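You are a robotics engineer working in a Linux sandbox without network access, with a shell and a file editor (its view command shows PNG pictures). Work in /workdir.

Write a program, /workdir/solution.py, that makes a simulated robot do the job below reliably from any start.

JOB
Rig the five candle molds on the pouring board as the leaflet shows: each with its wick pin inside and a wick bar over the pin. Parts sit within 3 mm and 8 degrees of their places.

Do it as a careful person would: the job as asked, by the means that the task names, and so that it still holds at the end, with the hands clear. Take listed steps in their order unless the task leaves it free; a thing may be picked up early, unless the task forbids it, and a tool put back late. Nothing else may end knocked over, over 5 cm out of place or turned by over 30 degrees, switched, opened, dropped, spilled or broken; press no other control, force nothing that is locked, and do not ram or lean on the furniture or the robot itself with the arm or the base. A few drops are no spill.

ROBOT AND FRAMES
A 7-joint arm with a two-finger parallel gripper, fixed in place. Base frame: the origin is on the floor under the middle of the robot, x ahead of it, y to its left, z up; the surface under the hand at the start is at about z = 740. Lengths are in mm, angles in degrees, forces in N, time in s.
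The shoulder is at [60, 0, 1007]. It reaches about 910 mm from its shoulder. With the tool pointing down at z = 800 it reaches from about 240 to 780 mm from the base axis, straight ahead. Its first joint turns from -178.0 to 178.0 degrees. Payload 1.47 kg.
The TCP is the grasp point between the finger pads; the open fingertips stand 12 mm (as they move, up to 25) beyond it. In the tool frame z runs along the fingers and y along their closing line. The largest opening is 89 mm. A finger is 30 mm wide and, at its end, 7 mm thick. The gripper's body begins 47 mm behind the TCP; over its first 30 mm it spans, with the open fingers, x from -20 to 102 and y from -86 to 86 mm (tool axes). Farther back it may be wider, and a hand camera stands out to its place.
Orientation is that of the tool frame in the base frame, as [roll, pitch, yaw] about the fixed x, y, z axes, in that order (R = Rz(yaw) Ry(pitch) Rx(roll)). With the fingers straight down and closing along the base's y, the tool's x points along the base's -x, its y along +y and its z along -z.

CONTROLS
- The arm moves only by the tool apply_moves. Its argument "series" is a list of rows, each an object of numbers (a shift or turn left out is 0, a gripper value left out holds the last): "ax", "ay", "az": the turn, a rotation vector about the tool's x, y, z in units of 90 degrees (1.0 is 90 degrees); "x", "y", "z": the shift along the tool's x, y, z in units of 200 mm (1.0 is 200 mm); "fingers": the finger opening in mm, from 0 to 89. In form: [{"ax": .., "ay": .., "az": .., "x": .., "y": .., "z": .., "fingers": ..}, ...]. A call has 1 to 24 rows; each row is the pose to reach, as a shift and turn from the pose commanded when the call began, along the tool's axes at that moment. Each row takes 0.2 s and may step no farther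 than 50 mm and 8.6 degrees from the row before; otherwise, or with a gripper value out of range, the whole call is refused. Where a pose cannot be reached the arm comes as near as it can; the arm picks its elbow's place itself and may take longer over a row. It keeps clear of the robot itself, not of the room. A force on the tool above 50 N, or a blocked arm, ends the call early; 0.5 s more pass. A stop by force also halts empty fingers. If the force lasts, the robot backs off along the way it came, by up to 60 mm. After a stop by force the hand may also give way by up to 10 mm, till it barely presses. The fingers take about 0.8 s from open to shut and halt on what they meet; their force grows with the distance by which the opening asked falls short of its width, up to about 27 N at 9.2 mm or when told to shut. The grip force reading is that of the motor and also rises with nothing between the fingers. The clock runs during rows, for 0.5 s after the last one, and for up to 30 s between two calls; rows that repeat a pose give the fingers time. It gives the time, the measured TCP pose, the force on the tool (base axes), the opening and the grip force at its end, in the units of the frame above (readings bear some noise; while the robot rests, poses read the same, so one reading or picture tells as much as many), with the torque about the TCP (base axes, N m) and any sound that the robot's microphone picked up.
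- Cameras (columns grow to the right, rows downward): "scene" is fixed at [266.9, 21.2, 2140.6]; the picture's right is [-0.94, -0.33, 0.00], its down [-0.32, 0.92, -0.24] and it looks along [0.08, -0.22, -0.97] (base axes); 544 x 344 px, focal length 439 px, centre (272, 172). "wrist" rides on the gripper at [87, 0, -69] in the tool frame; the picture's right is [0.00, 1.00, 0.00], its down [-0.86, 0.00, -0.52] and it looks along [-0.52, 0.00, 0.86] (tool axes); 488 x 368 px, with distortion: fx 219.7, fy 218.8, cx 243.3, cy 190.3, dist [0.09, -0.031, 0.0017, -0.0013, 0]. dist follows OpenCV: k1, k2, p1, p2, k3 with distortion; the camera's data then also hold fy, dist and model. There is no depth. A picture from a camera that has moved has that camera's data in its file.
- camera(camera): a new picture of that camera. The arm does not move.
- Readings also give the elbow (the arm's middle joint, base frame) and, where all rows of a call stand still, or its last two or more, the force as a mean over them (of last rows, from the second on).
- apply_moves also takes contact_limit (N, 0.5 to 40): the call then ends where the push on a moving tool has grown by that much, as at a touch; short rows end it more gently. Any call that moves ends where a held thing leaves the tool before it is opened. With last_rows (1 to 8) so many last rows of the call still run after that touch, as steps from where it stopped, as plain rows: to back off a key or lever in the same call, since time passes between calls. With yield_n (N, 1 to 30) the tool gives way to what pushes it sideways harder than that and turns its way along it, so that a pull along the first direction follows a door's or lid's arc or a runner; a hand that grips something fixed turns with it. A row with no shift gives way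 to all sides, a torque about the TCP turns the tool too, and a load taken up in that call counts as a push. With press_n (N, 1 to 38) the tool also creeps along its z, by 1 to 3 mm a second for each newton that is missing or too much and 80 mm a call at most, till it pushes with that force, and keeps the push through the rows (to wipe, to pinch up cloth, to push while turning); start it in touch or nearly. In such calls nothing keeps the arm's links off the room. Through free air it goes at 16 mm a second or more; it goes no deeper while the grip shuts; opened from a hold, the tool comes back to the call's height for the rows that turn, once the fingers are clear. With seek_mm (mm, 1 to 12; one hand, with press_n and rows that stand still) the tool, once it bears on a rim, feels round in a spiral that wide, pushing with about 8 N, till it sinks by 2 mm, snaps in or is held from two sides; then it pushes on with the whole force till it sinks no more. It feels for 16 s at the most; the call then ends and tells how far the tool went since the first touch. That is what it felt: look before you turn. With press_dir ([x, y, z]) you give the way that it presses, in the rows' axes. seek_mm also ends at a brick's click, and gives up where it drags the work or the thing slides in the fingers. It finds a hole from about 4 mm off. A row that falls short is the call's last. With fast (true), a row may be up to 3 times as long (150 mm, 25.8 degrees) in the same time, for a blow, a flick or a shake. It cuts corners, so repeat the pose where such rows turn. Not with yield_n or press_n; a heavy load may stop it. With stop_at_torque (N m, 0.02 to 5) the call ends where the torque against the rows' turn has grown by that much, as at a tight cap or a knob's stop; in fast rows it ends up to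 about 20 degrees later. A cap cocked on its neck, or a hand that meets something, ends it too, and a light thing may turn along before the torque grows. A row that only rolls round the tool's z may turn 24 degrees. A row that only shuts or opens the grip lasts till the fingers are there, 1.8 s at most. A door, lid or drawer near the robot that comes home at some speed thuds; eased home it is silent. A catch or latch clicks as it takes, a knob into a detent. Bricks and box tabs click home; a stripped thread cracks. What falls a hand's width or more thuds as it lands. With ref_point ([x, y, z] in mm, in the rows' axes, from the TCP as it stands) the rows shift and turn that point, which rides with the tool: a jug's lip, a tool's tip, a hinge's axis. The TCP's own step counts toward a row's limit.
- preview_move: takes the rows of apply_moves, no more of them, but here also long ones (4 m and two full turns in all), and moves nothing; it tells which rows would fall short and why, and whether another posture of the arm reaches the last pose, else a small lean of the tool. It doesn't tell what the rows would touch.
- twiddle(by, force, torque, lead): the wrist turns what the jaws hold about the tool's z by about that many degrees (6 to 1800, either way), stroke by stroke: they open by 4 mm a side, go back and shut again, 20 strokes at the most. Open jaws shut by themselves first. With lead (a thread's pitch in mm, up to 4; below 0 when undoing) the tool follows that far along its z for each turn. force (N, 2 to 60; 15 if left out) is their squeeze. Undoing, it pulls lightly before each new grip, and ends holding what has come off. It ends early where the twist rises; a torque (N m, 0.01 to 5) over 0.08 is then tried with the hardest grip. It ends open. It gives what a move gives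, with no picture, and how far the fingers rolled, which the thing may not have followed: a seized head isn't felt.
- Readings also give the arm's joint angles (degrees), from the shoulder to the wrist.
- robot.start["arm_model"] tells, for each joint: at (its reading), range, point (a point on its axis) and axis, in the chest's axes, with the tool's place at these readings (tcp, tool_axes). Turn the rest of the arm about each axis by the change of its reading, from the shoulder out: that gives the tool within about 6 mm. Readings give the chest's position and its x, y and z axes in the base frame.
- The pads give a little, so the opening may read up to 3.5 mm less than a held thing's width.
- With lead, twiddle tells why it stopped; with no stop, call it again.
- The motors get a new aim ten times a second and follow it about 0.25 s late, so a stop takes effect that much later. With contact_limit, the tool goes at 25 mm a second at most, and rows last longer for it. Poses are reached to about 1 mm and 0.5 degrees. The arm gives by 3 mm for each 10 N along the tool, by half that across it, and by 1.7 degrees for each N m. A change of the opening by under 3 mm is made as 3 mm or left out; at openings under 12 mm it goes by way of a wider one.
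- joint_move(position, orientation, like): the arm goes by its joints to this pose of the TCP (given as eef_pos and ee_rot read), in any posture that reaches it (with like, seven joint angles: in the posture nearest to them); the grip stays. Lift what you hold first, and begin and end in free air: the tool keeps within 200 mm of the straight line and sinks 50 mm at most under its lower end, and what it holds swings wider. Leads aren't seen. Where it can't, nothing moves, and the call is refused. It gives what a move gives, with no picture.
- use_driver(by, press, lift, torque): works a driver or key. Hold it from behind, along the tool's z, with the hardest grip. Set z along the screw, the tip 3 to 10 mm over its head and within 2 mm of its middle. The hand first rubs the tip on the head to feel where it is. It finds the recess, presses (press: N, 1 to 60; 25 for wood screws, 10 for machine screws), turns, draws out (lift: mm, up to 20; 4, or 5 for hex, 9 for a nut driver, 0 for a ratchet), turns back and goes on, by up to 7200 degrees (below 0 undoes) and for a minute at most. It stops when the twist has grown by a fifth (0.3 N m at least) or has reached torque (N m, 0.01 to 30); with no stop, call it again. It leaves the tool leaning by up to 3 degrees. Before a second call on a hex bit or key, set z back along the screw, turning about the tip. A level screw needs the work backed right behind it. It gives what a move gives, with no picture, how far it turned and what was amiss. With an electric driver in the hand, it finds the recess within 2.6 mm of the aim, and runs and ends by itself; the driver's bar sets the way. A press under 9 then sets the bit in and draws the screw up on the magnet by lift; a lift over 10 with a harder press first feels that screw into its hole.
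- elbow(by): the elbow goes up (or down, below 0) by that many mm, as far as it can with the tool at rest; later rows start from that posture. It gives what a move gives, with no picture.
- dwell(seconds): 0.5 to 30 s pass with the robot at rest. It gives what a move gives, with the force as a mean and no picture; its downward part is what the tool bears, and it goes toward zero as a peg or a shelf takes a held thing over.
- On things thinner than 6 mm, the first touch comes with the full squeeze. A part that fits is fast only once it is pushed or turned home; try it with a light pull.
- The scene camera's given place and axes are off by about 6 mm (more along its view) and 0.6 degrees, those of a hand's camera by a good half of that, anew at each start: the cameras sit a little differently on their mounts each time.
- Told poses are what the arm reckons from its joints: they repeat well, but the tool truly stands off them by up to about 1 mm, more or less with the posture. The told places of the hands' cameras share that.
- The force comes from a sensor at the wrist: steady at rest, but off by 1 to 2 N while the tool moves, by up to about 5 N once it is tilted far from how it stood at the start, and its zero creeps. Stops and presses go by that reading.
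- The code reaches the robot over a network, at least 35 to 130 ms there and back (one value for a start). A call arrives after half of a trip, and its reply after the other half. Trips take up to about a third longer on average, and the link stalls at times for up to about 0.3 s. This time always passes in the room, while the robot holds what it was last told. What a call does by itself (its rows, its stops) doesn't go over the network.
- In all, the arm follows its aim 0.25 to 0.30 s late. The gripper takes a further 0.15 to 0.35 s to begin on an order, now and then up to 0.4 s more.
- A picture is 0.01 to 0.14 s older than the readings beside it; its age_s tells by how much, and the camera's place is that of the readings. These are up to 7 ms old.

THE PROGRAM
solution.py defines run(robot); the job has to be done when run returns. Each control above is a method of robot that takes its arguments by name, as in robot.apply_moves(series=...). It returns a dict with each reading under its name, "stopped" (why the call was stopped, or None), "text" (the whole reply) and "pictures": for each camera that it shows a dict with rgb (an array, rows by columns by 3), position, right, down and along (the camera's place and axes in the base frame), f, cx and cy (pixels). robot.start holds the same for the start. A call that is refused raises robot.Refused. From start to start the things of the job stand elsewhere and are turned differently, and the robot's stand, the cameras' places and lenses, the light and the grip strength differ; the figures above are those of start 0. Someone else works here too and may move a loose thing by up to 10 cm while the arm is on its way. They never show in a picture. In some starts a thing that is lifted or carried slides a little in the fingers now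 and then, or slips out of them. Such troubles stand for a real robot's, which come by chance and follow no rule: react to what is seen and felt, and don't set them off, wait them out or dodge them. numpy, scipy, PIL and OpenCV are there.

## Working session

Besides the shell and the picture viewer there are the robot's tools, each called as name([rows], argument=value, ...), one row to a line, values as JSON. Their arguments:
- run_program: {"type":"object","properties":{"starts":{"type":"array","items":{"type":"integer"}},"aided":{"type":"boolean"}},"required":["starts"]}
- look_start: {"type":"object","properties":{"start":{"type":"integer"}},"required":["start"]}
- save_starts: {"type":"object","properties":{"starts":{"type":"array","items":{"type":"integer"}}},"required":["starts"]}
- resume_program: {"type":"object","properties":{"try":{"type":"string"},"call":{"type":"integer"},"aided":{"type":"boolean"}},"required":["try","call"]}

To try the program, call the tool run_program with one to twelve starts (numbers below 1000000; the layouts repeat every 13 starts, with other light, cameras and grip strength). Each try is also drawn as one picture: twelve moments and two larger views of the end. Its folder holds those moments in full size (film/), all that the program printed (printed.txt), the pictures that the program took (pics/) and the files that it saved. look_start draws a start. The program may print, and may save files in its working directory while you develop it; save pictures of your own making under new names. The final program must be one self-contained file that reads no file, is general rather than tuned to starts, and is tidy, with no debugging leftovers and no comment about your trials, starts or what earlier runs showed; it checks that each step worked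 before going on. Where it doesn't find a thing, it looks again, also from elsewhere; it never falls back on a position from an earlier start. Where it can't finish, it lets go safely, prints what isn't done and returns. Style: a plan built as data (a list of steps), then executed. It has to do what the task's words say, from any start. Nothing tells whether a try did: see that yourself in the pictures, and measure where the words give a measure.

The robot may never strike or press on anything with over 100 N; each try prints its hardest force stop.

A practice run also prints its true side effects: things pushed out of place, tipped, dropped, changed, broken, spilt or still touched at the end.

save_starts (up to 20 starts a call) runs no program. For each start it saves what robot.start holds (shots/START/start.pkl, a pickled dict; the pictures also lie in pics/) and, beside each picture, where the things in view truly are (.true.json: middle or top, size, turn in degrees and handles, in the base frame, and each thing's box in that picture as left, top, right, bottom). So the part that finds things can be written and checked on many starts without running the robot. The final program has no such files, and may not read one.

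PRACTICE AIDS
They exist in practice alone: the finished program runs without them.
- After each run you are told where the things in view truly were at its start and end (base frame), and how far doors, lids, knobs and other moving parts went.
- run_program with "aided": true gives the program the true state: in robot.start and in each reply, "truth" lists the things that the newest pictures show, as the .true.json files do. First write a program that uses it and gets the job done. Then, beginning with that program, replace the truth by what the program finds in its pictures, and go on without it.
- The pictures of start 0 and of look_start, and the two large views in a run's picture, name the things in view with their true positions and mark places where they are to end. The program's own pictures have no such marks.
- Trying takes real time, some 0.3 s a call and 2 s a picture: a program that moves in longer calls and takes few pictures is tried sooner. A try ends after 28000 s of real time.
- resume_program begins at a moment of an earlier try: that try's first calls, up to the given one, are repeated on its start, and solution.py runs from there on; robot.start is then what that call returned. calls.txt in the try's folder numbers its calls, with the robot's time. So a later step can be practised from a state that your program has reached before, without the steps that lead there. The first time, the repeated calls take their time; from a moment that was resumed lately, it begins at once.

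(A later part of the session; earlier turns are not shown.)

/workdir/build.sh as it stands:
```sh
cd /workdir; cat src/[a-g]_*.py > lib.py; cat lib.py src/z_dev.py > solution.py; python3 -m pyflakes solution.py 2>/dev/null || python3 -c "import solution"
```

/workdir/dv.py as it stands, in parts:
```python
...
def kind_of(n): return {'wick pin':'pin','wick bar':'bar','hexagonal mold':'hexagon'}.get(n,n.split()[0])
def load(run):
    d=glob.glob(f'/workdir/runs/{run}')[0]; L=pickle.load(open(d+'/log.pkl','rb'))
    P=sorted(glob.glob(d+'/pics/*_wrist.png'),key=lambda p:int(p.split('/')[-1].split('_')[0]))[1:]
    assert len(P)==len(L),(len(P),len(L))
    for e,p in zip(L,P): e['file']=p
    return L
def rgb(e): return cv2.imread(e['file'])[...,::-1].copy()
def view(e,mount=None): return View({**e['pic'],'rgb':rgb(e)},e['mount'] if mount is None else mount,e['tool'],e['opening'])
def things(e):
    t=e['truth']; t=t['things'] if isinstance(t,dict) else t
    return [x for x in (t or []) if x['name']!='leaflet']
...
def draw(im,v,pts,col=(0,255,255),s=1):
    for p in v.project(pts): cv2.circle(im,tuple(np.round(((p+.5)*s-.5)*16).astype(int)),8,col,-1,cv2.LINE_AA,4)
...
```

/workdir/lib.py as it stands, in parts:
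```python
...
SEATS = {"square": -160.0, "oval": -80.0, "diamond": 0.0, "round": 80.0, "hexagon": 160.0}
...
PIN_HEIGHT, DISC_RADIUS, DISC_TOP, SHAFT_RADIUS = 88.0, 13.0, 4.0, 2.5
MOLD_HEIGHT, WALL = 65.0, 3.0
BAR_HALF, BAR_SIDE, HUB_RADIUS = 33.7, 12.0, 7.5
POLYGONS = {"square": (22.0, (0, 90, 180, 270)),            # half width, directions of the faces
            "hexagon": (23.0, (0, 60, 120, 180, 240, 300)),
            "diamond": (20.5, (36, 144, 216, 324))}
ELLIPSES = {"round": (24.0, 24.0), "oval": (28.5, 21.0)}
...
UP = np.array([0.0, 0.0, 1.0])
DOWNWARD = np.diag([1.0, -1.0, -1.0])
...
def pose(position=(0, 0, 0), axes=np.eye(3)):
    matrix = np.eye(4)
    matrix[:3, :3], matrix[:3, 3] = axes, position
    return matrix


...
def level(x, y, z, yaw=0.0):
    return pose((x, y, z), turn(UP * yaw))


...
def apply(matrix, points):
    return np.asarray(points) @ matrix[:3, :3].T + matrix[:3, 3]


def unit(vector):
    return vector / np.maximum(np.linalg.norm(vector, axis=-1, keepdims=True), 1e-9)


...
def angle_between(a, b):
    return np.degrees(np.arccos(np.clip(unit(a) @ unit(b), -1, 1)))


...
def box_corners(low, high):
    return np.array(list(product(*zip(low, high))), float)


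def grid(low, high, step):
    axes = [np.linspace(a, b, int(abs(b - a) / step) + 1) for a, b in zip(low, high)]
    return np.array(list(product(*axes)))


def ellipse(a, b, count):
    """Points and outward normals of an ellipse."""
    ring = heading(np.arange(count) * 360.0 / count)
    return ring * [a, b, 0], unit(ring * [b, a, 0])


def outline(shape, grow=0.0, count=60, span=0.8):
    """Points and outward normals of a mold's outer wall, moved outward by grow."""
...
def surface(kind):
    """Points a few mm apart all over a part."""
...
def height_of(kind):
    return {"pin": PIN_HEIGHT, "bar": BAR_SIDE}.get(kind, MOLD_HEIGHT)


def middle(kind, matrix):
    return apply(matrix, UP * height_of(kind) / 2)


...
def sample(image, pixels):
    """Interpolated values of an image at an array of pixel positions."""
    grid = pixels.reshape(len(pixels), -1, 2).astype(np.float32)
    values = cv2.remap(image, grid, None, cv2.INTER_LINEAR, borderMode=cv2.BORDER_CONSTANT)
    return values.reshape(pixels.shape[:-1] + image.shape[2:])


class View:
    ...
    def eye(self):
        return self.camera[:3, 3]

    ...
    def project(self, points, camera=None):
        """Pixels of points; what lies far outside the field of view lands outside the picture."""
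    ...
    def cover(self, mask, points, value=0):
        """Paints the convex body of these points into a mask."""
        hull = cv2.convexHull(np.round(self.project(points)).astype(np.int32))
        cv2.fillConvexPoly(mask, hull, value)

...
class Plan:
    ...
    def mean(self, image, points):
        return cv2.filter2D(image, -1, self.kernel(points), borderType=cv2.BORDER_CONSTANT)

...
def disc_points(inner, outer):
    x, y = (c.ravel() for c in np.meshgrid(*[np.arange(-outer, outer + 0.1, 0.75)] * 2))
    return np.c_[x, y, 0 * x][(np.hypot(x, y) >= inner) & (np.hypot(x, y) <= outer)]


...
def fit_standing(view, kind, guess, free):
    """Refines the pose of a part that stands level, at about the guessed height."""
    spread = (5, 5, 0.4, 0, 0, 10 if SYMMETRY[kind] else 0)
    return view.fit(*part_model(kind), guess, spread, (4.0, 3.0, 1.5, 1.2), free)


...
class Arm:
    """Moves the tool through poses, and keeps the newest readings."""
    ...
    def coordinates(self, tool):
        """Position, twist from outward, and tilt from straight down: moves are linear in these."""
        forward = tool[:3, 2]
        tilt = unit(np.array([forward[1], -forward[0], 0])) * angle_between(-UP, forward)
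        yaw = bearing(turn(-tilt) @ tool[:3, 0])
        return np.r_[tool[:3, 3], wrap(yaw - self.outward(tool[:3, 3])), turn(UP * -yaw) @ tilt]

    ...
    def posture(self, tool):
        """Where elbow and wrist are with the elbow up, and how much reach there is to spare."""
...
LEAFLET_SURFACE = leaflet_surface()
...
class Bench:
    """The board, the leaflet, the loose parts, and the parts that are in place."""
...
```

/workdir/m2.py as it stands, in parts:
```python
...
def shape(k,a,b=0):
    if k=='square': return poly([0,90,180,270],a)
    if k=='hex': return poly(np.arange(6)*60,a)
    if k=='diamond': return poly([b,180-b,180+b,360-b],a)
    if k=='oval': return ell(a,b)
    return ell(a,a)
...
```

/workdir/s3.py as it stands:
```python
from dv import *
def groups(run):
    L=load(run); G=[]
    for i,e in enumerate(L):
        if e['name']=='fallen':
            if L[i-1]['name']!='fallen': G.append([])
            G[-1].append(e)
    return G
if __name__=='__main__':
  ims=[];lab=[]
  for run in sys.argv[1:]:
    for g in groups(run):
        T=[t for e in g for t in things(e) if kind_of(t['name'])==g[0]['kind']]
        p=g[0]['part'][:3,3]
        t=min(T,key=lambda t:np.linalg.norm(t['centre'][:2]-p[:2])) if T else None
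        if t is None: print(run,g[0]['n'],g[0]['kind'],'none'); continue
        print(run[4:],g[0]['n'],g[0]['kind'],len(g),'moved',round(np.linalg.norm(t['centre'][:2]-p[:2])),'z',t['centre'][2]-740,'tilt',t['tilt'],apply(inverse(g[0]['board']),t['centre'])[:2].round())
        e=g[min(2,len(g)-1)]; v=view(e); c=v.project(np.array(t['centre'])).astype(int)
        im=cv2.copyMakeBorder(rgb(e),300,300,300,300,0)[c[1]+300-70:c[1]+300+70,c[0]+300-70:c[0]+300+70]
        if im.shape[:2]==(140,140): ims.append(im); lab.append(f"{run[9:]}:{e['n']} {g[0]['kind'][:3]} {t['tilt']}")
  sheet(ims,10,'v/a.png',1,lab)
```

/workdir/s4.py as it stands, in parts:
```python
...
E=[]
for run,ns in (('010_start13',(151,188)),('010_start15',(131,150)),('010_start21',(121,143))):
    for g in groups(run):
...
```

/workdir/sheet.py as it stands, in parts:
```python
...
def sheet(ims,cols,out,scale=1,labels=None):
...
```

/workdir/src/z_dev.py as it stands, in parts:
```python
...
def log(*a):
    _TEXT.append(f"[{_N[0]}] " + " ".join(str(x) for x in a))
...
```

View /workdir/v/a.png

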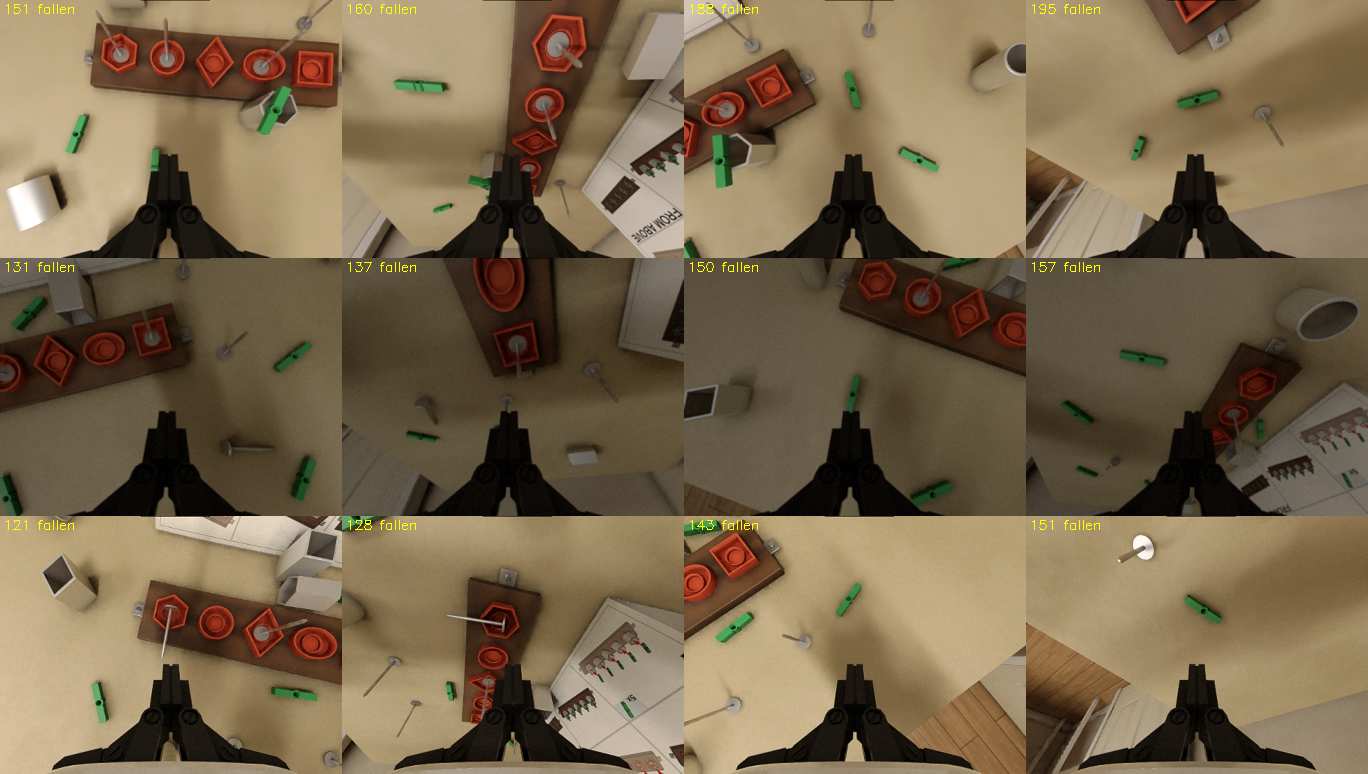

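```bash
cd /workdir && cat > s5.py <<'E'
from s3 import *
ims=[]
for run,n,k in (('010_start15',91,2),('010_start15',112,2),('010_start17',144,1),('010_start21',121,3),('010_start22',196,2),('010_start19',257,2)):
    g=[g for g in groups(run) if g[0]['n']==n][0]; v=view(g[k])
    im=rgb(g[k]); gr=v.channels['grey']
    th=cv2.morphologyEx(np.maximum(gr,0),cv2.MORPH_TOPHAT,cv2.getStructuringElement(cv2.MORPH_ELLIPSE,(81,81)))
    lg=np.log(cv2.GaussianBlur(v.rgb,(0,0),0.7)+15)
    gx,gy=cv2.Sobel(lg,-1,1,0)/8,cv2.Sobel(lg,-1,0,1)/8
    mag=np.sqrt((gx**2+gy**2).max(2))
    f=lambda a:np.repeat(np.clip(a*255,0,255).astype(np.uint8)[...,None],3,2)
    ims+=[im[:300],f(th/0.3)[:300],f(mag/0.06)[:300]]
sheet(ims,3,'v/a.png',1)
E
python3 s5.py
```

```text
(no output)
```

View /workdir/v/a.png

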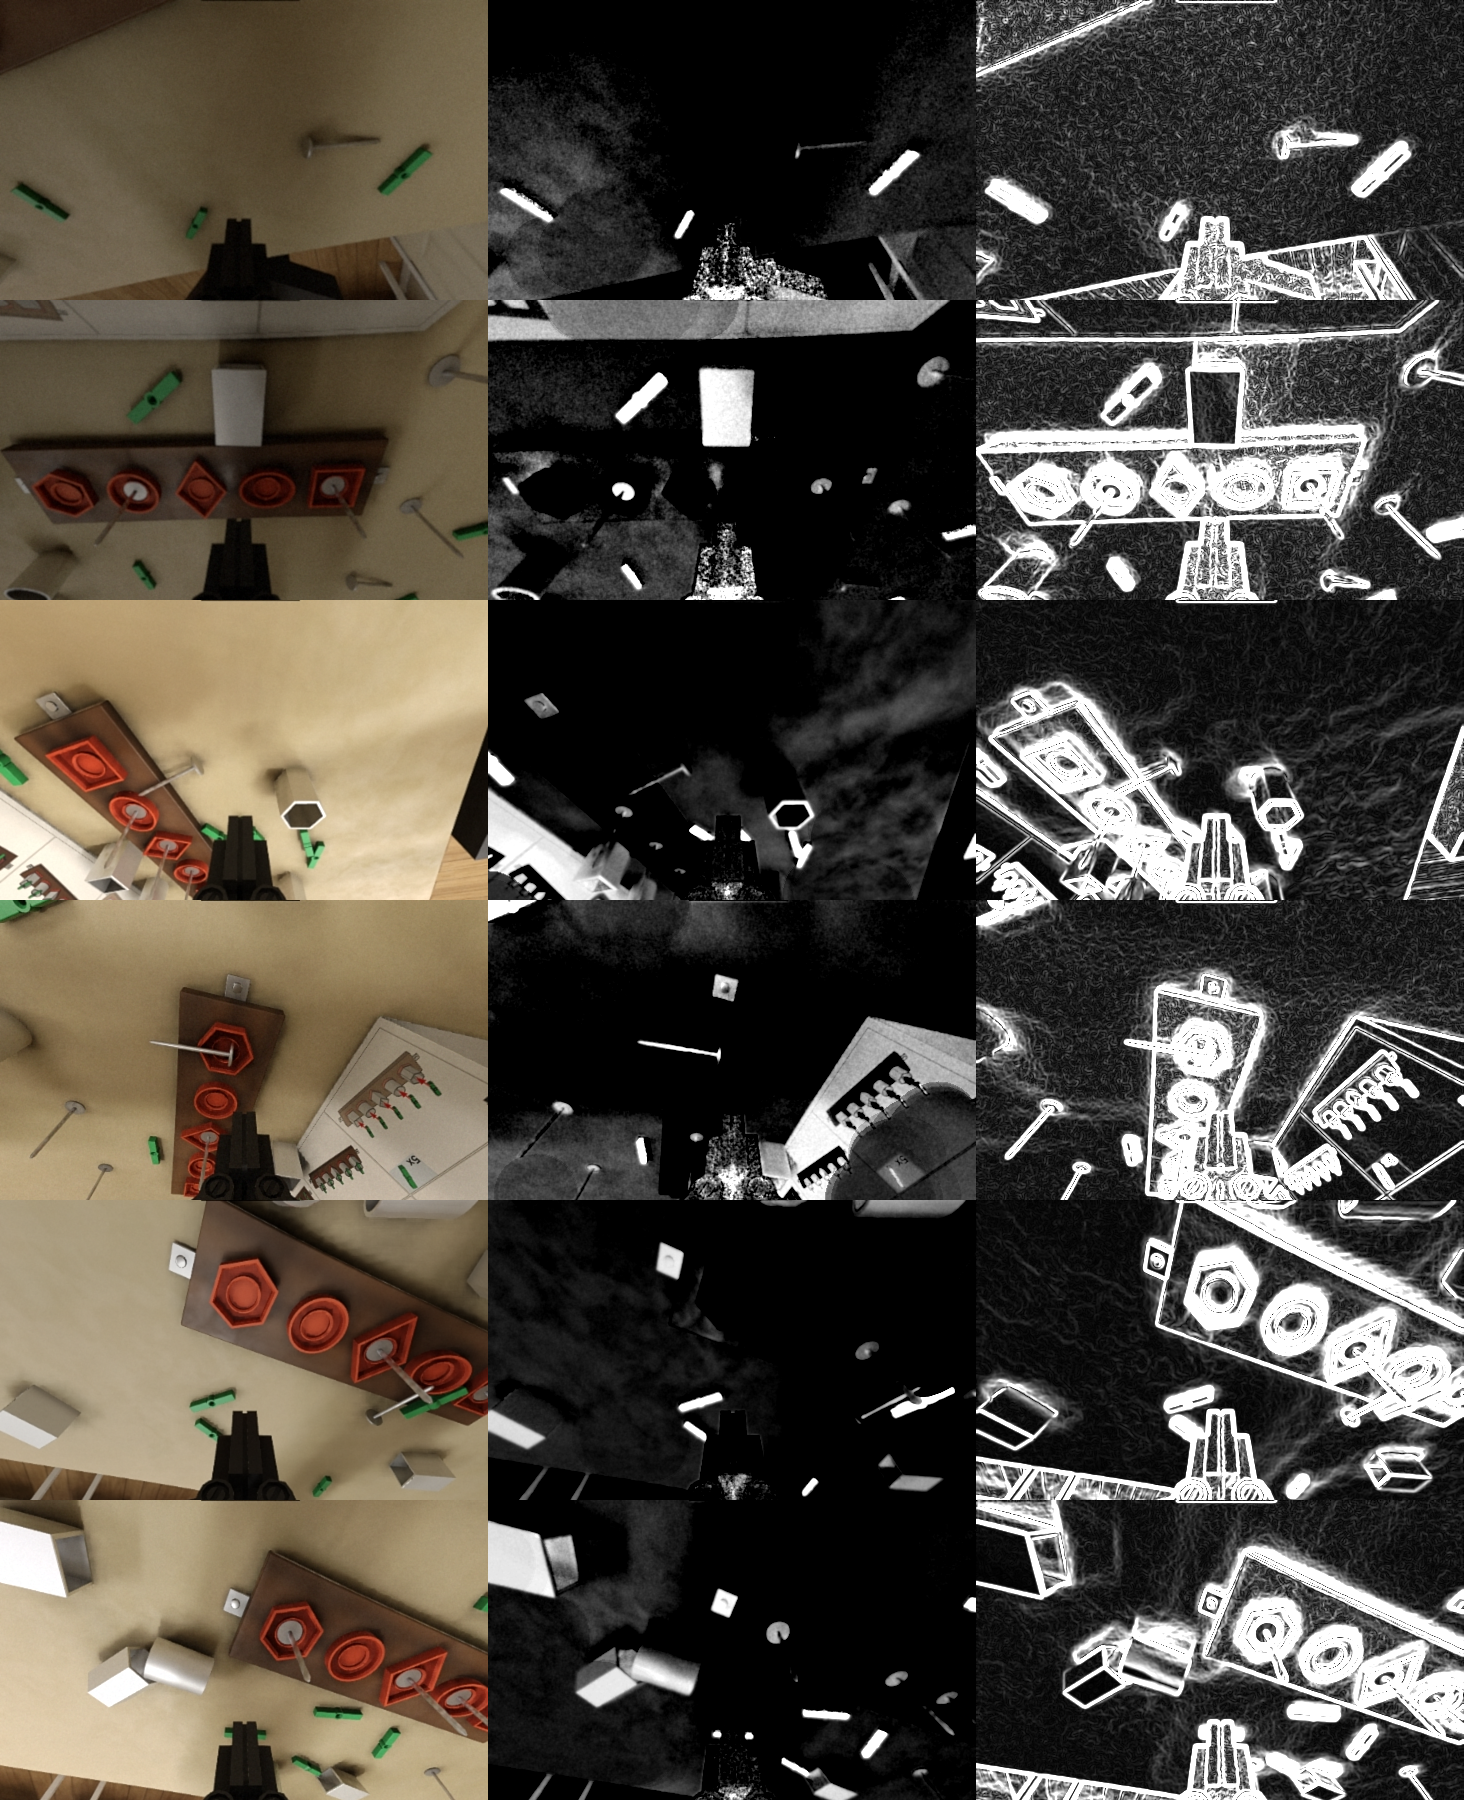

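```bash
cd /workdir && cat > s6.py <<'E'
from dv import *
class R: pass
r=R(); r.start=pickle.load(open('shots/0/start.pkl','rb')); arm=Arm(r)
print(r.start['arm_model']['range'])
for run,lo,hi in (('010_start19',155,222),('010_start19',250,275),('010_start17',110,130),('010_start13',215,232)):
    print(run)
    for e in load(run):
        if lo<=e['n']<=hi:
            P=arm.posture(e['tool']); print(e['n'],e['name'],arm.coordinates(e['tool']).round(),e['reading']['joint angles'],'elbow off',round(np.linalg.norm(P.elbow-e['reading']['elbow'])),'spare',round(P.spare))
E
python3 s6.py; grep -n elbow runs/010_start19/log.txt
```

```text
[[-175.0, 175.0], [-116.0, 118.0], [-175.0, 175.0], [-3.0, 181.0], [-175.0, 175.0], [-95.0, 178.0], [-175.0, 175.0]]
010_start19
155 closed [ 361. -239.  767.   84.   -0.   -0.    0.] [-46.3, 7.6, 7.5, 147.3, -2.4, 24.7, -82.1] elbow off 6 spare 343
164 fallen [ 265. -321.  928.  -86.    0.    8.    0.] [16.2, -43.4, -68.4, 135.8, -35.1, 66.6, 112.9] elbow off 208 spare 298
167 fallen [ 302. -327.  927.   -0.    0.    8.    0.] [29.9, -19.0, -78.2, 125.3, -18.9, 68.2, 15.9] elbow off 91 spare 243
170 fallen [ 308. -290.  927.   86.   -0.    8.    0.] [-5.2, -17.0, -38.0, 137.2, -21.1, 59.7, -66.9] elbow off 54 spare 297
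173 hover [ 648. -399.  897.  -40.   -0.  -20.    0.] [-19.7, 42.7, -16.1, 74.2, -3.9, 50.0, 46.3] elbow off 25 spare 63
176 around [ 648. -399.  804.  -41.    0.  -20.    0.] [-21.1, 49.4, -14.1, 78.1, -5.3, 39.4, 49.7] elbow off 24 spare 73
178 closed [ 648. -399.  804.  -41.    0.  -20.    0.] [-21.0, 49.4, -14.1, 78.1, -5.3, 39.4, 49.7] elbow off 24 spare 73
184 fallen [452. -41. 921.   0.   0. -35.   0.] [-23.8, -28.8, 27.1, 164.3, 46.7, 9.9, -34.0] elbow off 53 spare 445
187 fallen [579. -80. 928. -87.   0.   8.   0.] [-165.0, -14.9, 150.5, 107.0, 17.2, 62.1, 73.8] elbow off 33 spare 167
190 fallen [609. -57. 928.   0.   0.   8.   0.] [-159.5, -27.5, 146.8, 90.0, 14.4, 75.2, -9.8] elbow off 52 spare 108
192 fallen [584. -26. 927.  87.   0.   8.   0.] [-143.7, -16.8, 140.2, 107.2, 3.1, 60.5, -88.0] elbow off 44 spare 167
195 hover [ 739. -242.  897.   26.   -0.  -20.    0.] [-174.8, -49.5, 136.9, 73.0, 50.5, 56.4, -52.5] elbow off 89 spare 68
199 around [ 740. -241.  803.   26.   -0.  -20.    0.] [-172.1, -59.9, 133.5, 74.5, 63.4, 52.3, -59.9] elbow off 111 spare 75
201 closed [ 740. -241.  803.   26.   -0.  -20.    0.] [-172.1, -59.9, 133.5, 74.5, 63.4, 52.3, -59.9] elbow off 111 spare 75
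205 trouble [ 261. -455.  936.   29.    6.   -6.    0.] [-175.3, -36.1, 92.3, 113.1, 47.0, 72.4, -63.3] elbow off 164 spare 203
209 trouble2 [ 262. -454.  966.   29.    6.   -6.    0.] [-173.6, -34.5, 89.1, 110.5, 44.3, 75.7, -61.4] elbow off 157 spare 191
212 trouble [ 239. -460.  920.    8.    2.   -2.    0.] [-175.2, -43.5, 90.0, 114.7, 49.5, 72.0, -43.3] elbow off 196 spare 210
216 trouble2 [ 239. -460.  950.    8.    2.   -2.    0.] [-174.0, -41.9, 87.0, 112.2, 46.8, 75.2, -41.7] elbow off 190 spare 199
219 hover [ 340. -422.  893.   -6.    0.    0.    0.] [-173.3, -30.2, 108.7, 113.5, 33.2, 60.5, -17.3] elbow off 126 spare 198
010_start19
257 fallen [ 494. -186.  920.    0.   -0.  -35.    0.] [-73.2, -15.5, 57.5, 148.5, 55.4, 8.5, -42.5] elbow off 69 spare 372
260 fallen [ 604. -262.  928.  -87.   -0.    8.    0.] [-172.2, -39.0, 128.5, 83.0, 38.5, 76.3, 64.4] elbow off 97 spare 93
263 fallen [ 638. -248.  927.    0.    0.    8.    0.] [-175.3, -54.9, 122.7, 58.6, 41.2, 93.2, -18.2] elbow off 89 spare 35
266 fallen [ 624. -213.  927.   87.   -0.    8.    0.] [-170.9, -32.9, 144.2, 85.2, 11.4, 67.7, -93.1] elbow off 61 spare 94
269 trouble [ 243. -453.  896.   -1.   -0.    0.    0.] [-175.2, -48.8, 91.5, 115.3, 51.7, 72.7, -35.2] elbow off 217 spare 214
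273 trouble2 [ 243. -453.  925.   -1.   -0.    0.    0.] [-174.1, -47.1, 88.3, 113.2, 48.8, 75.7, -33.8] elbow off 211 spare 204
010_start17
110 hover [ 448. -351.  893.  -74.   -0.    0.    0.] [-171.7, -24.3, 123.6, 110.4, 23.8, 58.0, 57.1] elbow off 87 spare 182
114 around [ 448. -351.  768.  -74.   -0.    0.    0.] [-169.6, -46.9, 121.4, 112.3, 51.9, 52.3, 40.1] elbow off 167 spare 201
116 closed [ 448. -352.  768.  -73.    0.   -0.    0.] [-169.4, -46.9, 121.4, 112.5, 52.0, 52.0, 39.8] elbow off 168 spare 201
125 fallen [423. -14. 928. -86.  -0.   8.   0.] [-90.5, -58.7, 65.8, 135.8, 56.7, 89.1, 37.0] elbow off 279 spare 313
128 fallen [448.  15. 927.  -0.  -0.   8.   0.] [-46.1, -9.8, 46.5, 129.6, 7.4, 65.5, -6.1] elbow off 36 spare 259
010_start13
217 hover [ 330. -127.  895.   25.    0.    0.    0.] [-46.9, -30.9, 21.3, 156.1, 13.8, 54.1, -36.3] elbow off 57 spare 388
220 around [ 328. -127.  803.   25.   -0.    0.    0.] [-47.6, -15.5, 24.9, 163.1, 12.2, 31.7, -34.1] elbow off 33 spare 423
222 closed [ 328. -126.  803.   25.   -0.    0.    0.] [-47.5, -15.5, 24.9, 163.1, 12.2, 31.7, -34.0] elbow off 33 spare 424
230 fallen [ 282. -304.  926.  -86.   -0.    8.    0.] [-16.4, -18.3, -39.6, 138.7, -4.2, 56.8, 87.6] elbow off 61 spare 301
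232 fallen [ 320. -306.  928.   -0.    0.    8.    0.] [-2.4, -6.3, -46.2, 127.1, -4.6, 65.2, 4.0] elbow off 23 spare 248
1:[19]   elbow [-59. -35.  17.] None
43:[98]   elbow [ 15. -92. -49.] None
44:[101]   elbow [ 33. -16. -56.] None
45:[106]   elbow [ 44. -14. -52.] None
52:[117]   elbow [-14.  20. -39.] None
61:[142]   elbow [-68.  19.  32.] None
62:[145]   elbow [-36.  27.   4.] None
69:[158]   elbow [-75. -27.  22.] None
72:[163]   elbow [ 16. -43. -68.] None
73:[166]   elbow [ 30. -19. -78.] None
74:[169]   elbow [ -5. -17. -38.] None
76:[172]   elbow [-20.  43. -16.] None
83:[186]   elbow [-165.  -15.  150.] None
84:[189]   elbow [-160.  -28.  147.] None
86:[194]   elbow [-175.  -50.  137.] None
90:[197]   elbow [-175.  -50.  137.] None
97:[218]   elbow [-173.  -30.  109.] None
101:[221]   elbow [-175.  -28.  111.] None
104:[228]   elbow [-165.  -25.  146.] None
106:[234]   elbow [-169.  -40.  140.] None
107:[237]   elbow [-174.  -43.  153.] None
108:[240]   elbow [-172.  -36.  160.] None
110:[243]   elbow [-168.  -46.  151.] None
116:[252]   elbow [-175.  -37.  134.] None
118:[256]   elbow [-73. -16.  58.] None
119:[259]   elbow [-172.  -39.  128.] None
120:[262]   elbow [-175.  -55.  123.] None
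121:[265]   elbow [-171.  -33.  144.] None
```

```bash
cd /workdir && cat > src/c_loc.py <<'E'


# ------------------------------------------------------------------------------------------------
# Finding a part that has fallen, however it lies
# ------------------------------------------------------------------------------------------------

def prism(points, bottom, top, smooth, hollow=False):
    """Samples of the faces and of the edges of a prism over a convex outline.

    A row of faces holds point, normal and area; a row of edges holds point, direction, the normals
    of the two faces that meet there, length, and whether it shows only as an outline.
    """
    faces, edges = [], []
    sides = np.roll(points, -1, axis=0) - points
    normals = np.cross(unit(sides), UP)
    count = int((top - bottom) / 13) + 1
    rise = (top - bottom) / count
    for corner, side, normal, before in zip(points, sides, normals, np.roll(normals, 1, axis=0)):
        pieces = int(np.linalg.norm(side) / 13) + 1
        length = np.linalg.norm(side) / pieces
        feet = corner + np.outer(np.arange(pieces) + 0.5, side) / pieces
        for z in bottom + rise * (np.arange(count) + 0.5):
            edges.append([*corner + UP * z, *UP, *normal, *before, rise, smooth])
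            faces += [[*foot + UP * z, *normal, length * rise] for foot in feet]
        for foot, (z, end) in product(feet, ((bottom, -UP), (top, UP))):
            depth = WALL if hollow else foot @ normal * 0.7
            edges.append([*foot + UP * z, *unit(side), *normal, *end, length, False])
            faces.append([*foot + UP * z - normal * depth / 2, *end, length * depth * (1 + hollow)])
    return np.array(faces), np.array(edges)


@lru_cache(maxsize=None)
def solid(kind):
    if kind == "pin":
        prisms = [prism(ellipse(DISC_RADIUS, DISC_RADIUS, 12)[0], 0, DISC_TOP, True),
                  prism(ellipse(SHAFT_RADIUS, SHAFT_RADIUS, 8)[0], DISC_TOP, PIN_HEIGHT - 2, True)]
    elif kind == "bar":
        corners = np.array([[1, 1, 0], [-1, 1, 0], [-1, -1, 0], [1, -1, 0]])
        prisms = [prism(corners * [BAR_HALF, BAR_SIDE / 2, 0], 0, BAR_SIDE, False)]
    elif kind in ELLIPSES:
        prisms = [prism(ellipse(*ELLIPSES[kind], 16)[0], 0, MOLD_HEIGHT, True, True)]
    else:
        corners = outline(kind, 0, 2 * len(POLYGONS[kind][1]), 1.0)[0][::2]
        prisms = [prism(corners, 0, MOLD_HEIGHT, False, True)]
    faces, edges = (np.concatenate(rows).astype(np.float32) for rows in zip(*prisms))
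    faces[:, 2] -= height_of(kind) / 2
    edges[:, 2] -= height_of(kind) / 2
    return faces, edges


class Clues:
    """Where one picture shows the colour of a kind of part, and sharp edges, in its free pixels."""

    def __init__(self, view, kind, free):
        self.view, self.kind, self.free = view, kind, free
        if kind == "bar":
            tint = np.clip((view.channels["green"] - 0.2) / 0.25, 0, 1)
        else:
            grey = np.maximum(view.channels["grey"], 0) * (view.channels["green"] < 0.3)
            size = 15 if kind == "pin" else 101
            grey = cv2.morphologyEx(grey, cv2.MORPH_TOPHAT, np.ones((size, size), np.uint8))
            tint = np.tanh(grey / (0.08 if kind == "pin" else 0.14)) * (view.rgb[..., 1] > 30)
        self.tint = (tint * free).astype(np.float32)
        lights = np.dstack([np.log(view.rgb + 15), view.channels["grey"] * 0.7])
        dx, dy = (cv2.Sobel(lights.astype(np.float32), -1, *order) / 8 for order in ((1, 0), (0, 1)))
        xx, yy, xy = (dx * dx).sum(2), (dy * dy).sum(2), (dx * dy).sum(2)
        strength = cv2.GaussianBlur(xx + yy, (0, 0), 2.5) + 0.03 ** 2
        self.grain = np.dstack([xx - yy, 2 * xy]) / (np.sqrt((xx + yy + 1e-6) * strength) / (free + 1e-6))[..., None]
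        self.blurred = {}

    def maps(self, blur):
        if blur not in self.blurred:
            maps = np.dstack([self.tint - 0.3 * self.free, self.grain]).astype(np.float32)
            self.blurred[blur] = cv2.GaussianBlur(maps, (0, 0), blur)
        return self.blurred[blur]

    def rate(self, centres, axes, blur, edged=True):
        """The area of the right colour and the length of edge that show for each of many poses."""
        faces, edges = solid(self.kind)
        back, maps = axes.transpose(0, 2, 1), self.maps(blur)
        sight = unit(((self.view.eye - centres)[:, None] @ axes))[:, 0].astype(np.float32)
        facing = sight @ faces[:, 3:6].T
        weight = np.maximum(facing, 0) * faces[:, 6]
        if self.kind != "bar":
            # Bare metal is grey where it mirrors the ceiling.
            skyward = 2 * facing * (axes[:, 2] @ faces[:, 3:6].T) - (sight * axes[:, 2]).sum(1)[:, None]
            weight = weight * np.clip(2 * skyward, 0, 1)
        pixels = self.view.project(centres[:, None] + faces[:, :3] @ back)
        area = (weight * sample(maps[..., 0], pixels)).sum(1)
        if not edged:
            return area, 0.0
        one, other = sight @ edges[:, 6:9].T > 0, sight @ edges[:, 9:12].T > 0
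        weight = np.where(edges[:, 13] > 0, one ^ other, one | other) * edges[:, 12]
        pixels, ahead = (self.view.project(centres[:, None] + points @ back)
                         for points in (edges[:, :3], edges[:, :3] + edges[:, 3:6]))
        x, y = np.moveaxis(unit(ahead - pixels), -1, 0)
        grain = sample(maps, pixels)
        across = -grain[..., 1] * (x * x - y * y) - grain[..., 2] * 2 * x * y
        return area, (weight * across).sum(1) / weight.sum(1)


def locate(clues, table, random=np.random.default_rng(0)):
    """The pose that explains the clues of several pictures best, and how well it does."""
    kind = clues[0].kind
    faces, _ = solid(kind)
    full = faces[:, 6].sum() / (4 if kind == "bar" else 8)
    hull = surface(kind) - UP * height_of(kind) / 2

    def rate(centres, axes, blur, edged=True):
        centres[:, 2] = np.maximum(centres[:, 2], table - 1 - (axes[:, 2] @ hull.T).min(1))
        area, edge = np.mean([np.broadcast_arrays(*each.rate(centres, axes, blur, edged)) for each in clues], axis=0)
        return area / full + 1.5 * edge

    centres, count = [], 12000 // len(clues)
    for each in clues:
        chance = each.tint.ravel().astype(float) ** 3 + 1e-9
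        rows, columns = np.divmod(random.choice(len(chance), count, p=chance / chance.sum()), each.tint.shape[1])
        rays = np.c_[(np.c_[columns, rows] - each.view.centre) / each.view.focal, np.ones(count)]
        rays[:, :2] /= 1 + each.view.distortion[0] * (rays[:, :2] ** 2).sum(1, keepdims=True) * 0.7
        rays = rays @ each.view.camera[:3, :3].T
        drop = each.view.eye[2] - table - random.triangular(0, 10, 110, count)
        centres.append(each.view.eye + rays * (drop / np.maximum(-rays[:, 2], 0.2))[:, None])
    centres = np.concatenate(centres)
    count = len(centres)
    pitch = random.normal(0 if kind == "bar" else 90, random.choice([5, 20, 90], count))
    angles = np.c_[random.uniform(0, 360, count), pitch, random.uniform(0, 360, count) * (kind != "bar")]
    axes = Rotation.from_euler("ZYZ", angles, degrees=True).as_matrix()
    spots = faces[random.choice(len(faces), count)]
    spots[:, :3] *= np.where((axes[:, 2] * spots[:, 3:6]).sum(1) < 0, -1, 1)[:, None]
    centres -= (axes @ spots[:, :3, None])[..., 0]
    scores = rate(centres, axes, 3.0, False)
    stages = [(40, 20, 7.0, 3.0, False)] * 4 + [(24, 24, 4.0, 2.0, True)] * 6 + [(10, 40, 2.0, 1.2, True)] * 8 + [(3, 60, 0.8, 0.7, True)] * 10
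    for keep, tries, step, blur, edged in stages:
        order = np.argsort(-scores)[:keep]
        centres, axes = (np.repeat(values[order], tries, axis=0) for values in (centres, axes))
        count = len(centres)
        size = step * random.uniform(0.1, 1.3, (count, 1)) * (np.arange(count) % tries > 0)[:, None]
        centres = centres + size * random.normal(size=(count, 3)) * 0.7
        spin = size * random.normal(size=(count, 3)) * 1.5
        long = 0 if kind == "bar" else 2
        spin[3::4, long] = random.uniform(-180, 180, count // 4)
        axes = axes @ Rotation.from_rotvec(spin, degrees=True).as_matrix()
        axes[2::tries] = axes[2::tries] @ DOWNWARD
        scores = rate(centres, axes, blur, edged)
        best = scores.reshape(-1, tries).argmax(1) + np.arange(0, count, tries)
        centres, axes, scores = centres[best], axes[best], scores[best]
    best = scores.argmax()
    return pose(centres[best] - axes[best, :, 2] * height_of(kind) / 2, axes[best]), scores[best]
E
sh build.sh; cat > s7.py <<'E'
from s3 import *
import time
# fallen parts with their true centres; known things are masked by truth, roughly
def cases():
    for run in ['010_start13','010_start15','010_start17','010_start19','010_start21','010_start22']:
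        for g in groups(run):
            T={(t['name'],tuple(t['centre'])):t for e in g for t in things(e)}.values()
            for t in T:
                if t['tilt']>5 and t['centre'][2]>700:
                    V=[view(e) for e in g]; c=np.array(t['centre'])
                    n=sum(float(sample(v.free,v.project(c[None])[None])[0,0])>.5 and np.linalg.norm(v.eye-c)<340 for v in V)
                    if n>=3: yield run,g,t,list(T),V
def known(t,table):
    k=kind_of(t['name']); c=np.array(t['centre'])
    if t['tilt']<5: return apply(level(*(c-UP*height_of(k)/2),t['yaw']),surface(k))
    return None
if __name__=='__main__':
  ims=[];lab=[]
  for run,g,t,T,V in cases():
    kind=kind_of(t['name'])
    if len(sys.argv)>1 and not any(kind==a or a=='mold' and kind in SEATS for a in sys.argv[1:]): continue
    B=Bench(g[0]['board'],g[0]['leaflet']); c=np.array(t['centre']); C=[]
    t0=time.time()
    for v in V:
        free=np.zeros_like(v.free); v.cover(free,c+box_corners((-120,-120,-30),(120,120,0)),1); free*=v.free
        v.cover(free,apply(B.leaflet,LEAFLET_SURFACE*1.02))
        for s in (-1,1): v.cover(free,apply(B.board,box_corners((s*208,-15,0),(s*236,15,10))))
        for o in T:
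            if o is t: continue
            P=known(o,B.table)
            if P is None:
                if kind_of(o['name'])==kind or kind_of(o['name']) in SEATS: v.cover(free,np.array(o['centre'])+unit(grid((-1,-1,-1),(1,1,1),.5))*[40,40,25])
            elif o['name']=='wick pin': v.cover(free,P[:24]); v.cover(free,P[24:])
            else: v.cover(free,P)
        C.append(Clues(v,kind,free))
    X,s=locate(C,B.table); d=middle(kind,X)-c
    print(run[9:],g[0]['n'],kind,'score %.2f'%s,'err',d.round(1),'tilt',round(angle_between(X[:3,2],UP)),t['tilt'],'%.1fs'%(time.time()-t0))
    k=int(np.argmax([cl.rate(middle(kind,X)[None],X[None,:3,:3],1.0)[0][0] for cl in C])); v=V[k]
    im=cv2.resize(rgb(g[k]),None,fx=2,fy=2,interpolation=cv2.INTER_CUBIC); draw(im,v,apply(X,surface(kind)),s=2)
    p=(v.project(c)*2).astype(int); ims.append(cv2.copyMakeBorder(im,300,300,300,300,0)[p[1]+200:p[1]+400,p[0]+200:p[0]+400]); lab.append(f"{run[9:]}:{g[0]['n']} {s:.2f}")
  sheet(ims,8,'v/a.png',1,lab)
E
timeout 570 python3 s7.py
```

```text
13 97 oval score 0.47 err [ 0.1 -1.7  1.1] tilt 89 90 2.8s
13 97 oval score 0.48 err [ 0.3 -0.7  1.5] tilt 88 90 3.0s
15 91 pin score 0.93 err [-0.6  0.6  1.2] tilt 98 97 2.5s
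15 112 square score 2.20 err [-2.5 -0.6 -0.7] tilt 90 90 2.4s
17 125 bar score 0.99 err [ 0.5 -2.5 -0.2] tilt 173 180 0.8s
17 125 bar score 1.26 err [1.5 0.1 0.5] tilt 8 90 0.8s
17 144 pin score 1.51 err [-0.2  0.2  0.7] tilt 81 82 2.5s
17 163 square score 2.11 err [ 0.1 -0.4  0.1] tilt 91 90 2.4s
17 217 hexagon score 2.05 err [-0.1  0.4 -0.5] tilt 91 90 2.8s
17 217 bar score 1.19 err [ 0.9  0.7 -0.3] tilt 2 180 1.0s
17 217 bar score 1.01 err [1.  0.4 0.2] tilt 3 90 1.0s
17 242 pin score 1.64 err [-0.1  0.3  0.1] tilt 82 82 2.6s
17 261 pin score 0.44 err [ 28.1 102.4  10.2] tilt 43 90 2.4s
17 261 pin score 0.76 err [ 0.2 -0.4  1.3] tilt 89 90 2.3s
19 164 bar score 2.28 err [-0.5 -0.5 -0.8] tilt 5 90 0.8s
19 184 hexagon score 2.14 err [-0.3  0.7 -0.3] tilt 90 90 2.9s
19 232 hexagon score 2.14 err [-0.8  0.4 -0.1] tilt 91 90 2.9s
19 232 square score 2.44 err [-0.2 -0.1 -0.5] tilt 90 90 2.5s
19 257 round score 1.76 err [ 0.7 -0.3 -0.4] tilt 91 90 3.1s
21 79 bar score 2.33 err [ 0.7  0.3 -0.1] tilt 178 180 1.0s
21 98 hexagon score 1.75 err [ 0.7 -0.4  0. ] tilt 90 90 2.9s
21 121 pin score 1.49 err [1.4 0.9 1.9] tilt 91 91 2.6s
22 79 bar score 2.20 err [ 0.2  0.5 -0.2] tilt 178 90 1.0s
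22 100 square score 2.50 err [ 0.8  0.9 -0. ] tilt 89 90 2.5s
22 177 pin score 1.67 err [ 0.5  1.  -0.4] tilt 73 73 2.8s
22 177 bar score 1.63 err [-0.3  0.5 -0.6] tilt 174 90 1.1s
22 236 square score 2.53 err [ 0.8  0.3 -0.2] tilt 89 90 2.6s
22 276 pin score 1.20 err [ 0.5  1.  -0.3] tilt 84 83 2.6s
```

View /workdir/v/a.png

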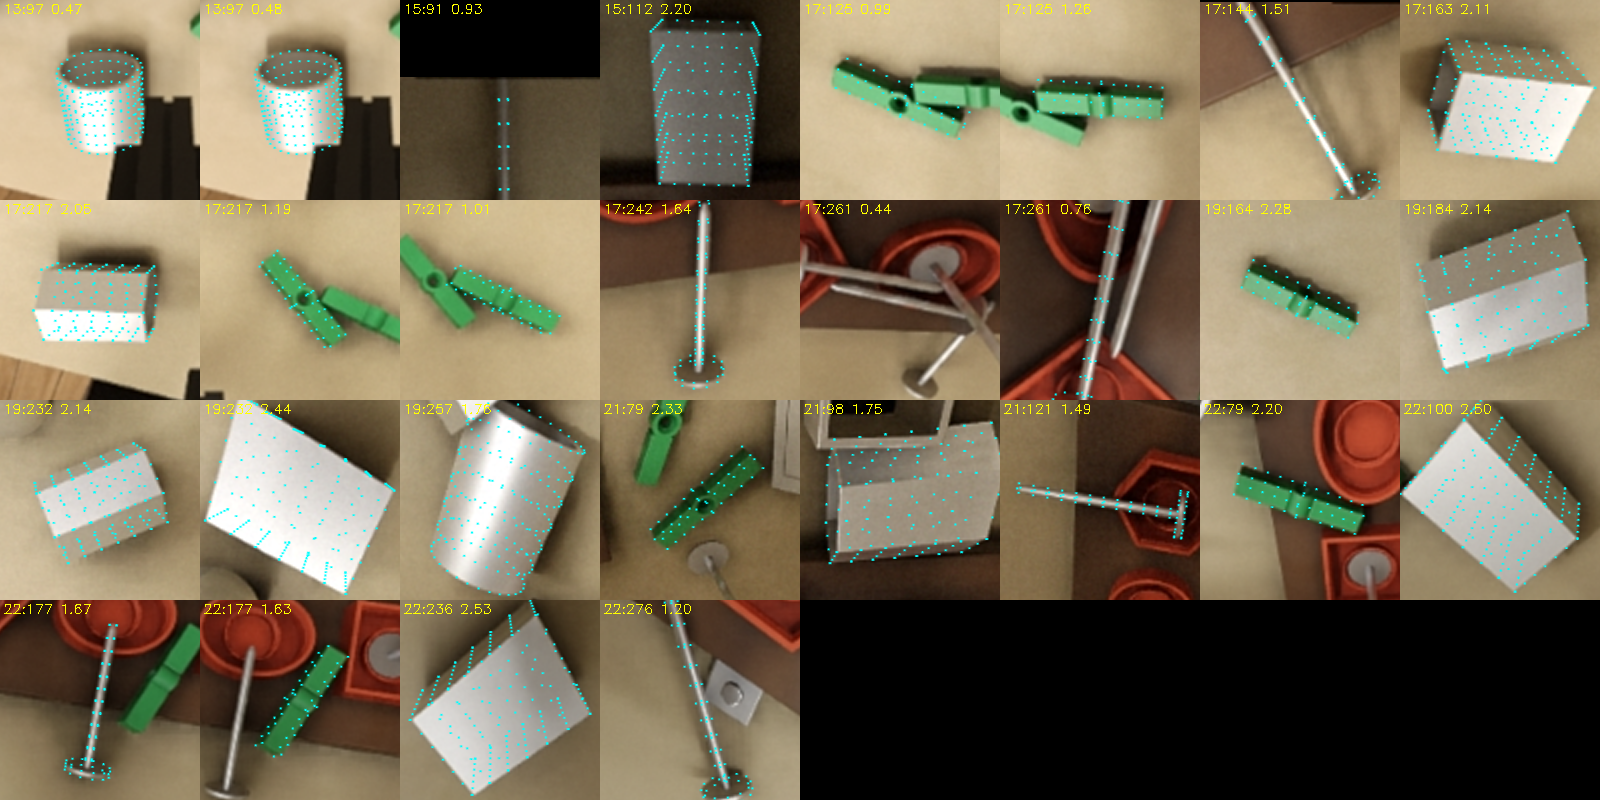

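```bash
cd /workdir && cat > s8.py <<'E'
from s3 import *
def hole(view,matrix):
    green=view.rgb[...,1]-view.rgb[...,0]
    def at(points): return sample(green,view.project(apply(matrix,points))[None])[0]
    flank=np.median(at(np.array([(s*x,0,12) for s in (1,-1) for x in range(12,28,3)])))
    h=at(disc_points(0,2.3)+UP*12)
    return 1-np.percentile(h,30)/max(flank,1)
R={0:[],90:[]}
for run in ['010_start13','010_start15','010_start17','010_start19','010_start21','010_start22','009_start4','009_start5','008_start1']:
    for e in load(run)[13:]:
        if e['name'] not in('fallen','hover','left'): continue
        v=None
        for t in things(e):
            if t['name']!='wick bar': continue
            v=v or view(e); c=np.array(t['centre']); d=v.eye-c
            if np.linalg.norm(d)>330 or angle_between(d,UP)>42: continue
            f=fit_standing(v,'bar',level(*(c-UP*6),t['yaw']),v.free)
            if f.seen<.9 or f.support<.35: continue
            R[90 if 45<t['tilt']<135 else 0].append((hole(v,f.pose),angle_between(d,UP),np.linalg.norm(d),c[2],run[9:],e['n']))
for k in R:
    a=np.array([r[:4] for r in R[k]]); T=a[a[:,3]<770]
    print(k,len(a),'table',np.percentile(T[:,0],[0,2,10,50,90,100]),'rigged',a[a[:,3]>=770][:,0].min(initial=9))
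print(sorted([r for r in R[0] if r[3]<770])[:4]); print(sorted(R[90])[-4:])
E
python3 s8.py | sed 's/np.float[0-9]*//g' | cut -c1-600
```

```text
0 272 table [0.37 0.42 0.51 0.66 0.8  1.22] rigged 0.5322526693344116
90 19 table [-0.27 -0.24 -0.09  0.03  0.1   0.14] rigged 9.0
[((0.3738572), (40.81596553261596), (313.4841938176206), (746.0), '22', 263), ((0.37878013), (41.89695795190321), (328.5675579878453), (746.0), '4', 118), ((0.3851242), (37.48232508641899), (298.9749346195542), (746.0), '22', 263), ((0.40595734), (38.061822664026394), (326.45784078391983), (746.0), '4', 241)]
[((0.07712728), (33.98745229684519), (236.0044990550365), (765.0), '22', 165), ((0.09570634), (31.75413336872277), (327.7234457269823), (747.0), '17', 183), ((0.098085105), (18.53000752363578), (272.28883727270403), (765.0), '22', 79), ((0.13600689), (34.19765354216788), (285.6592517679319), (747.0), '19', 164)]
```

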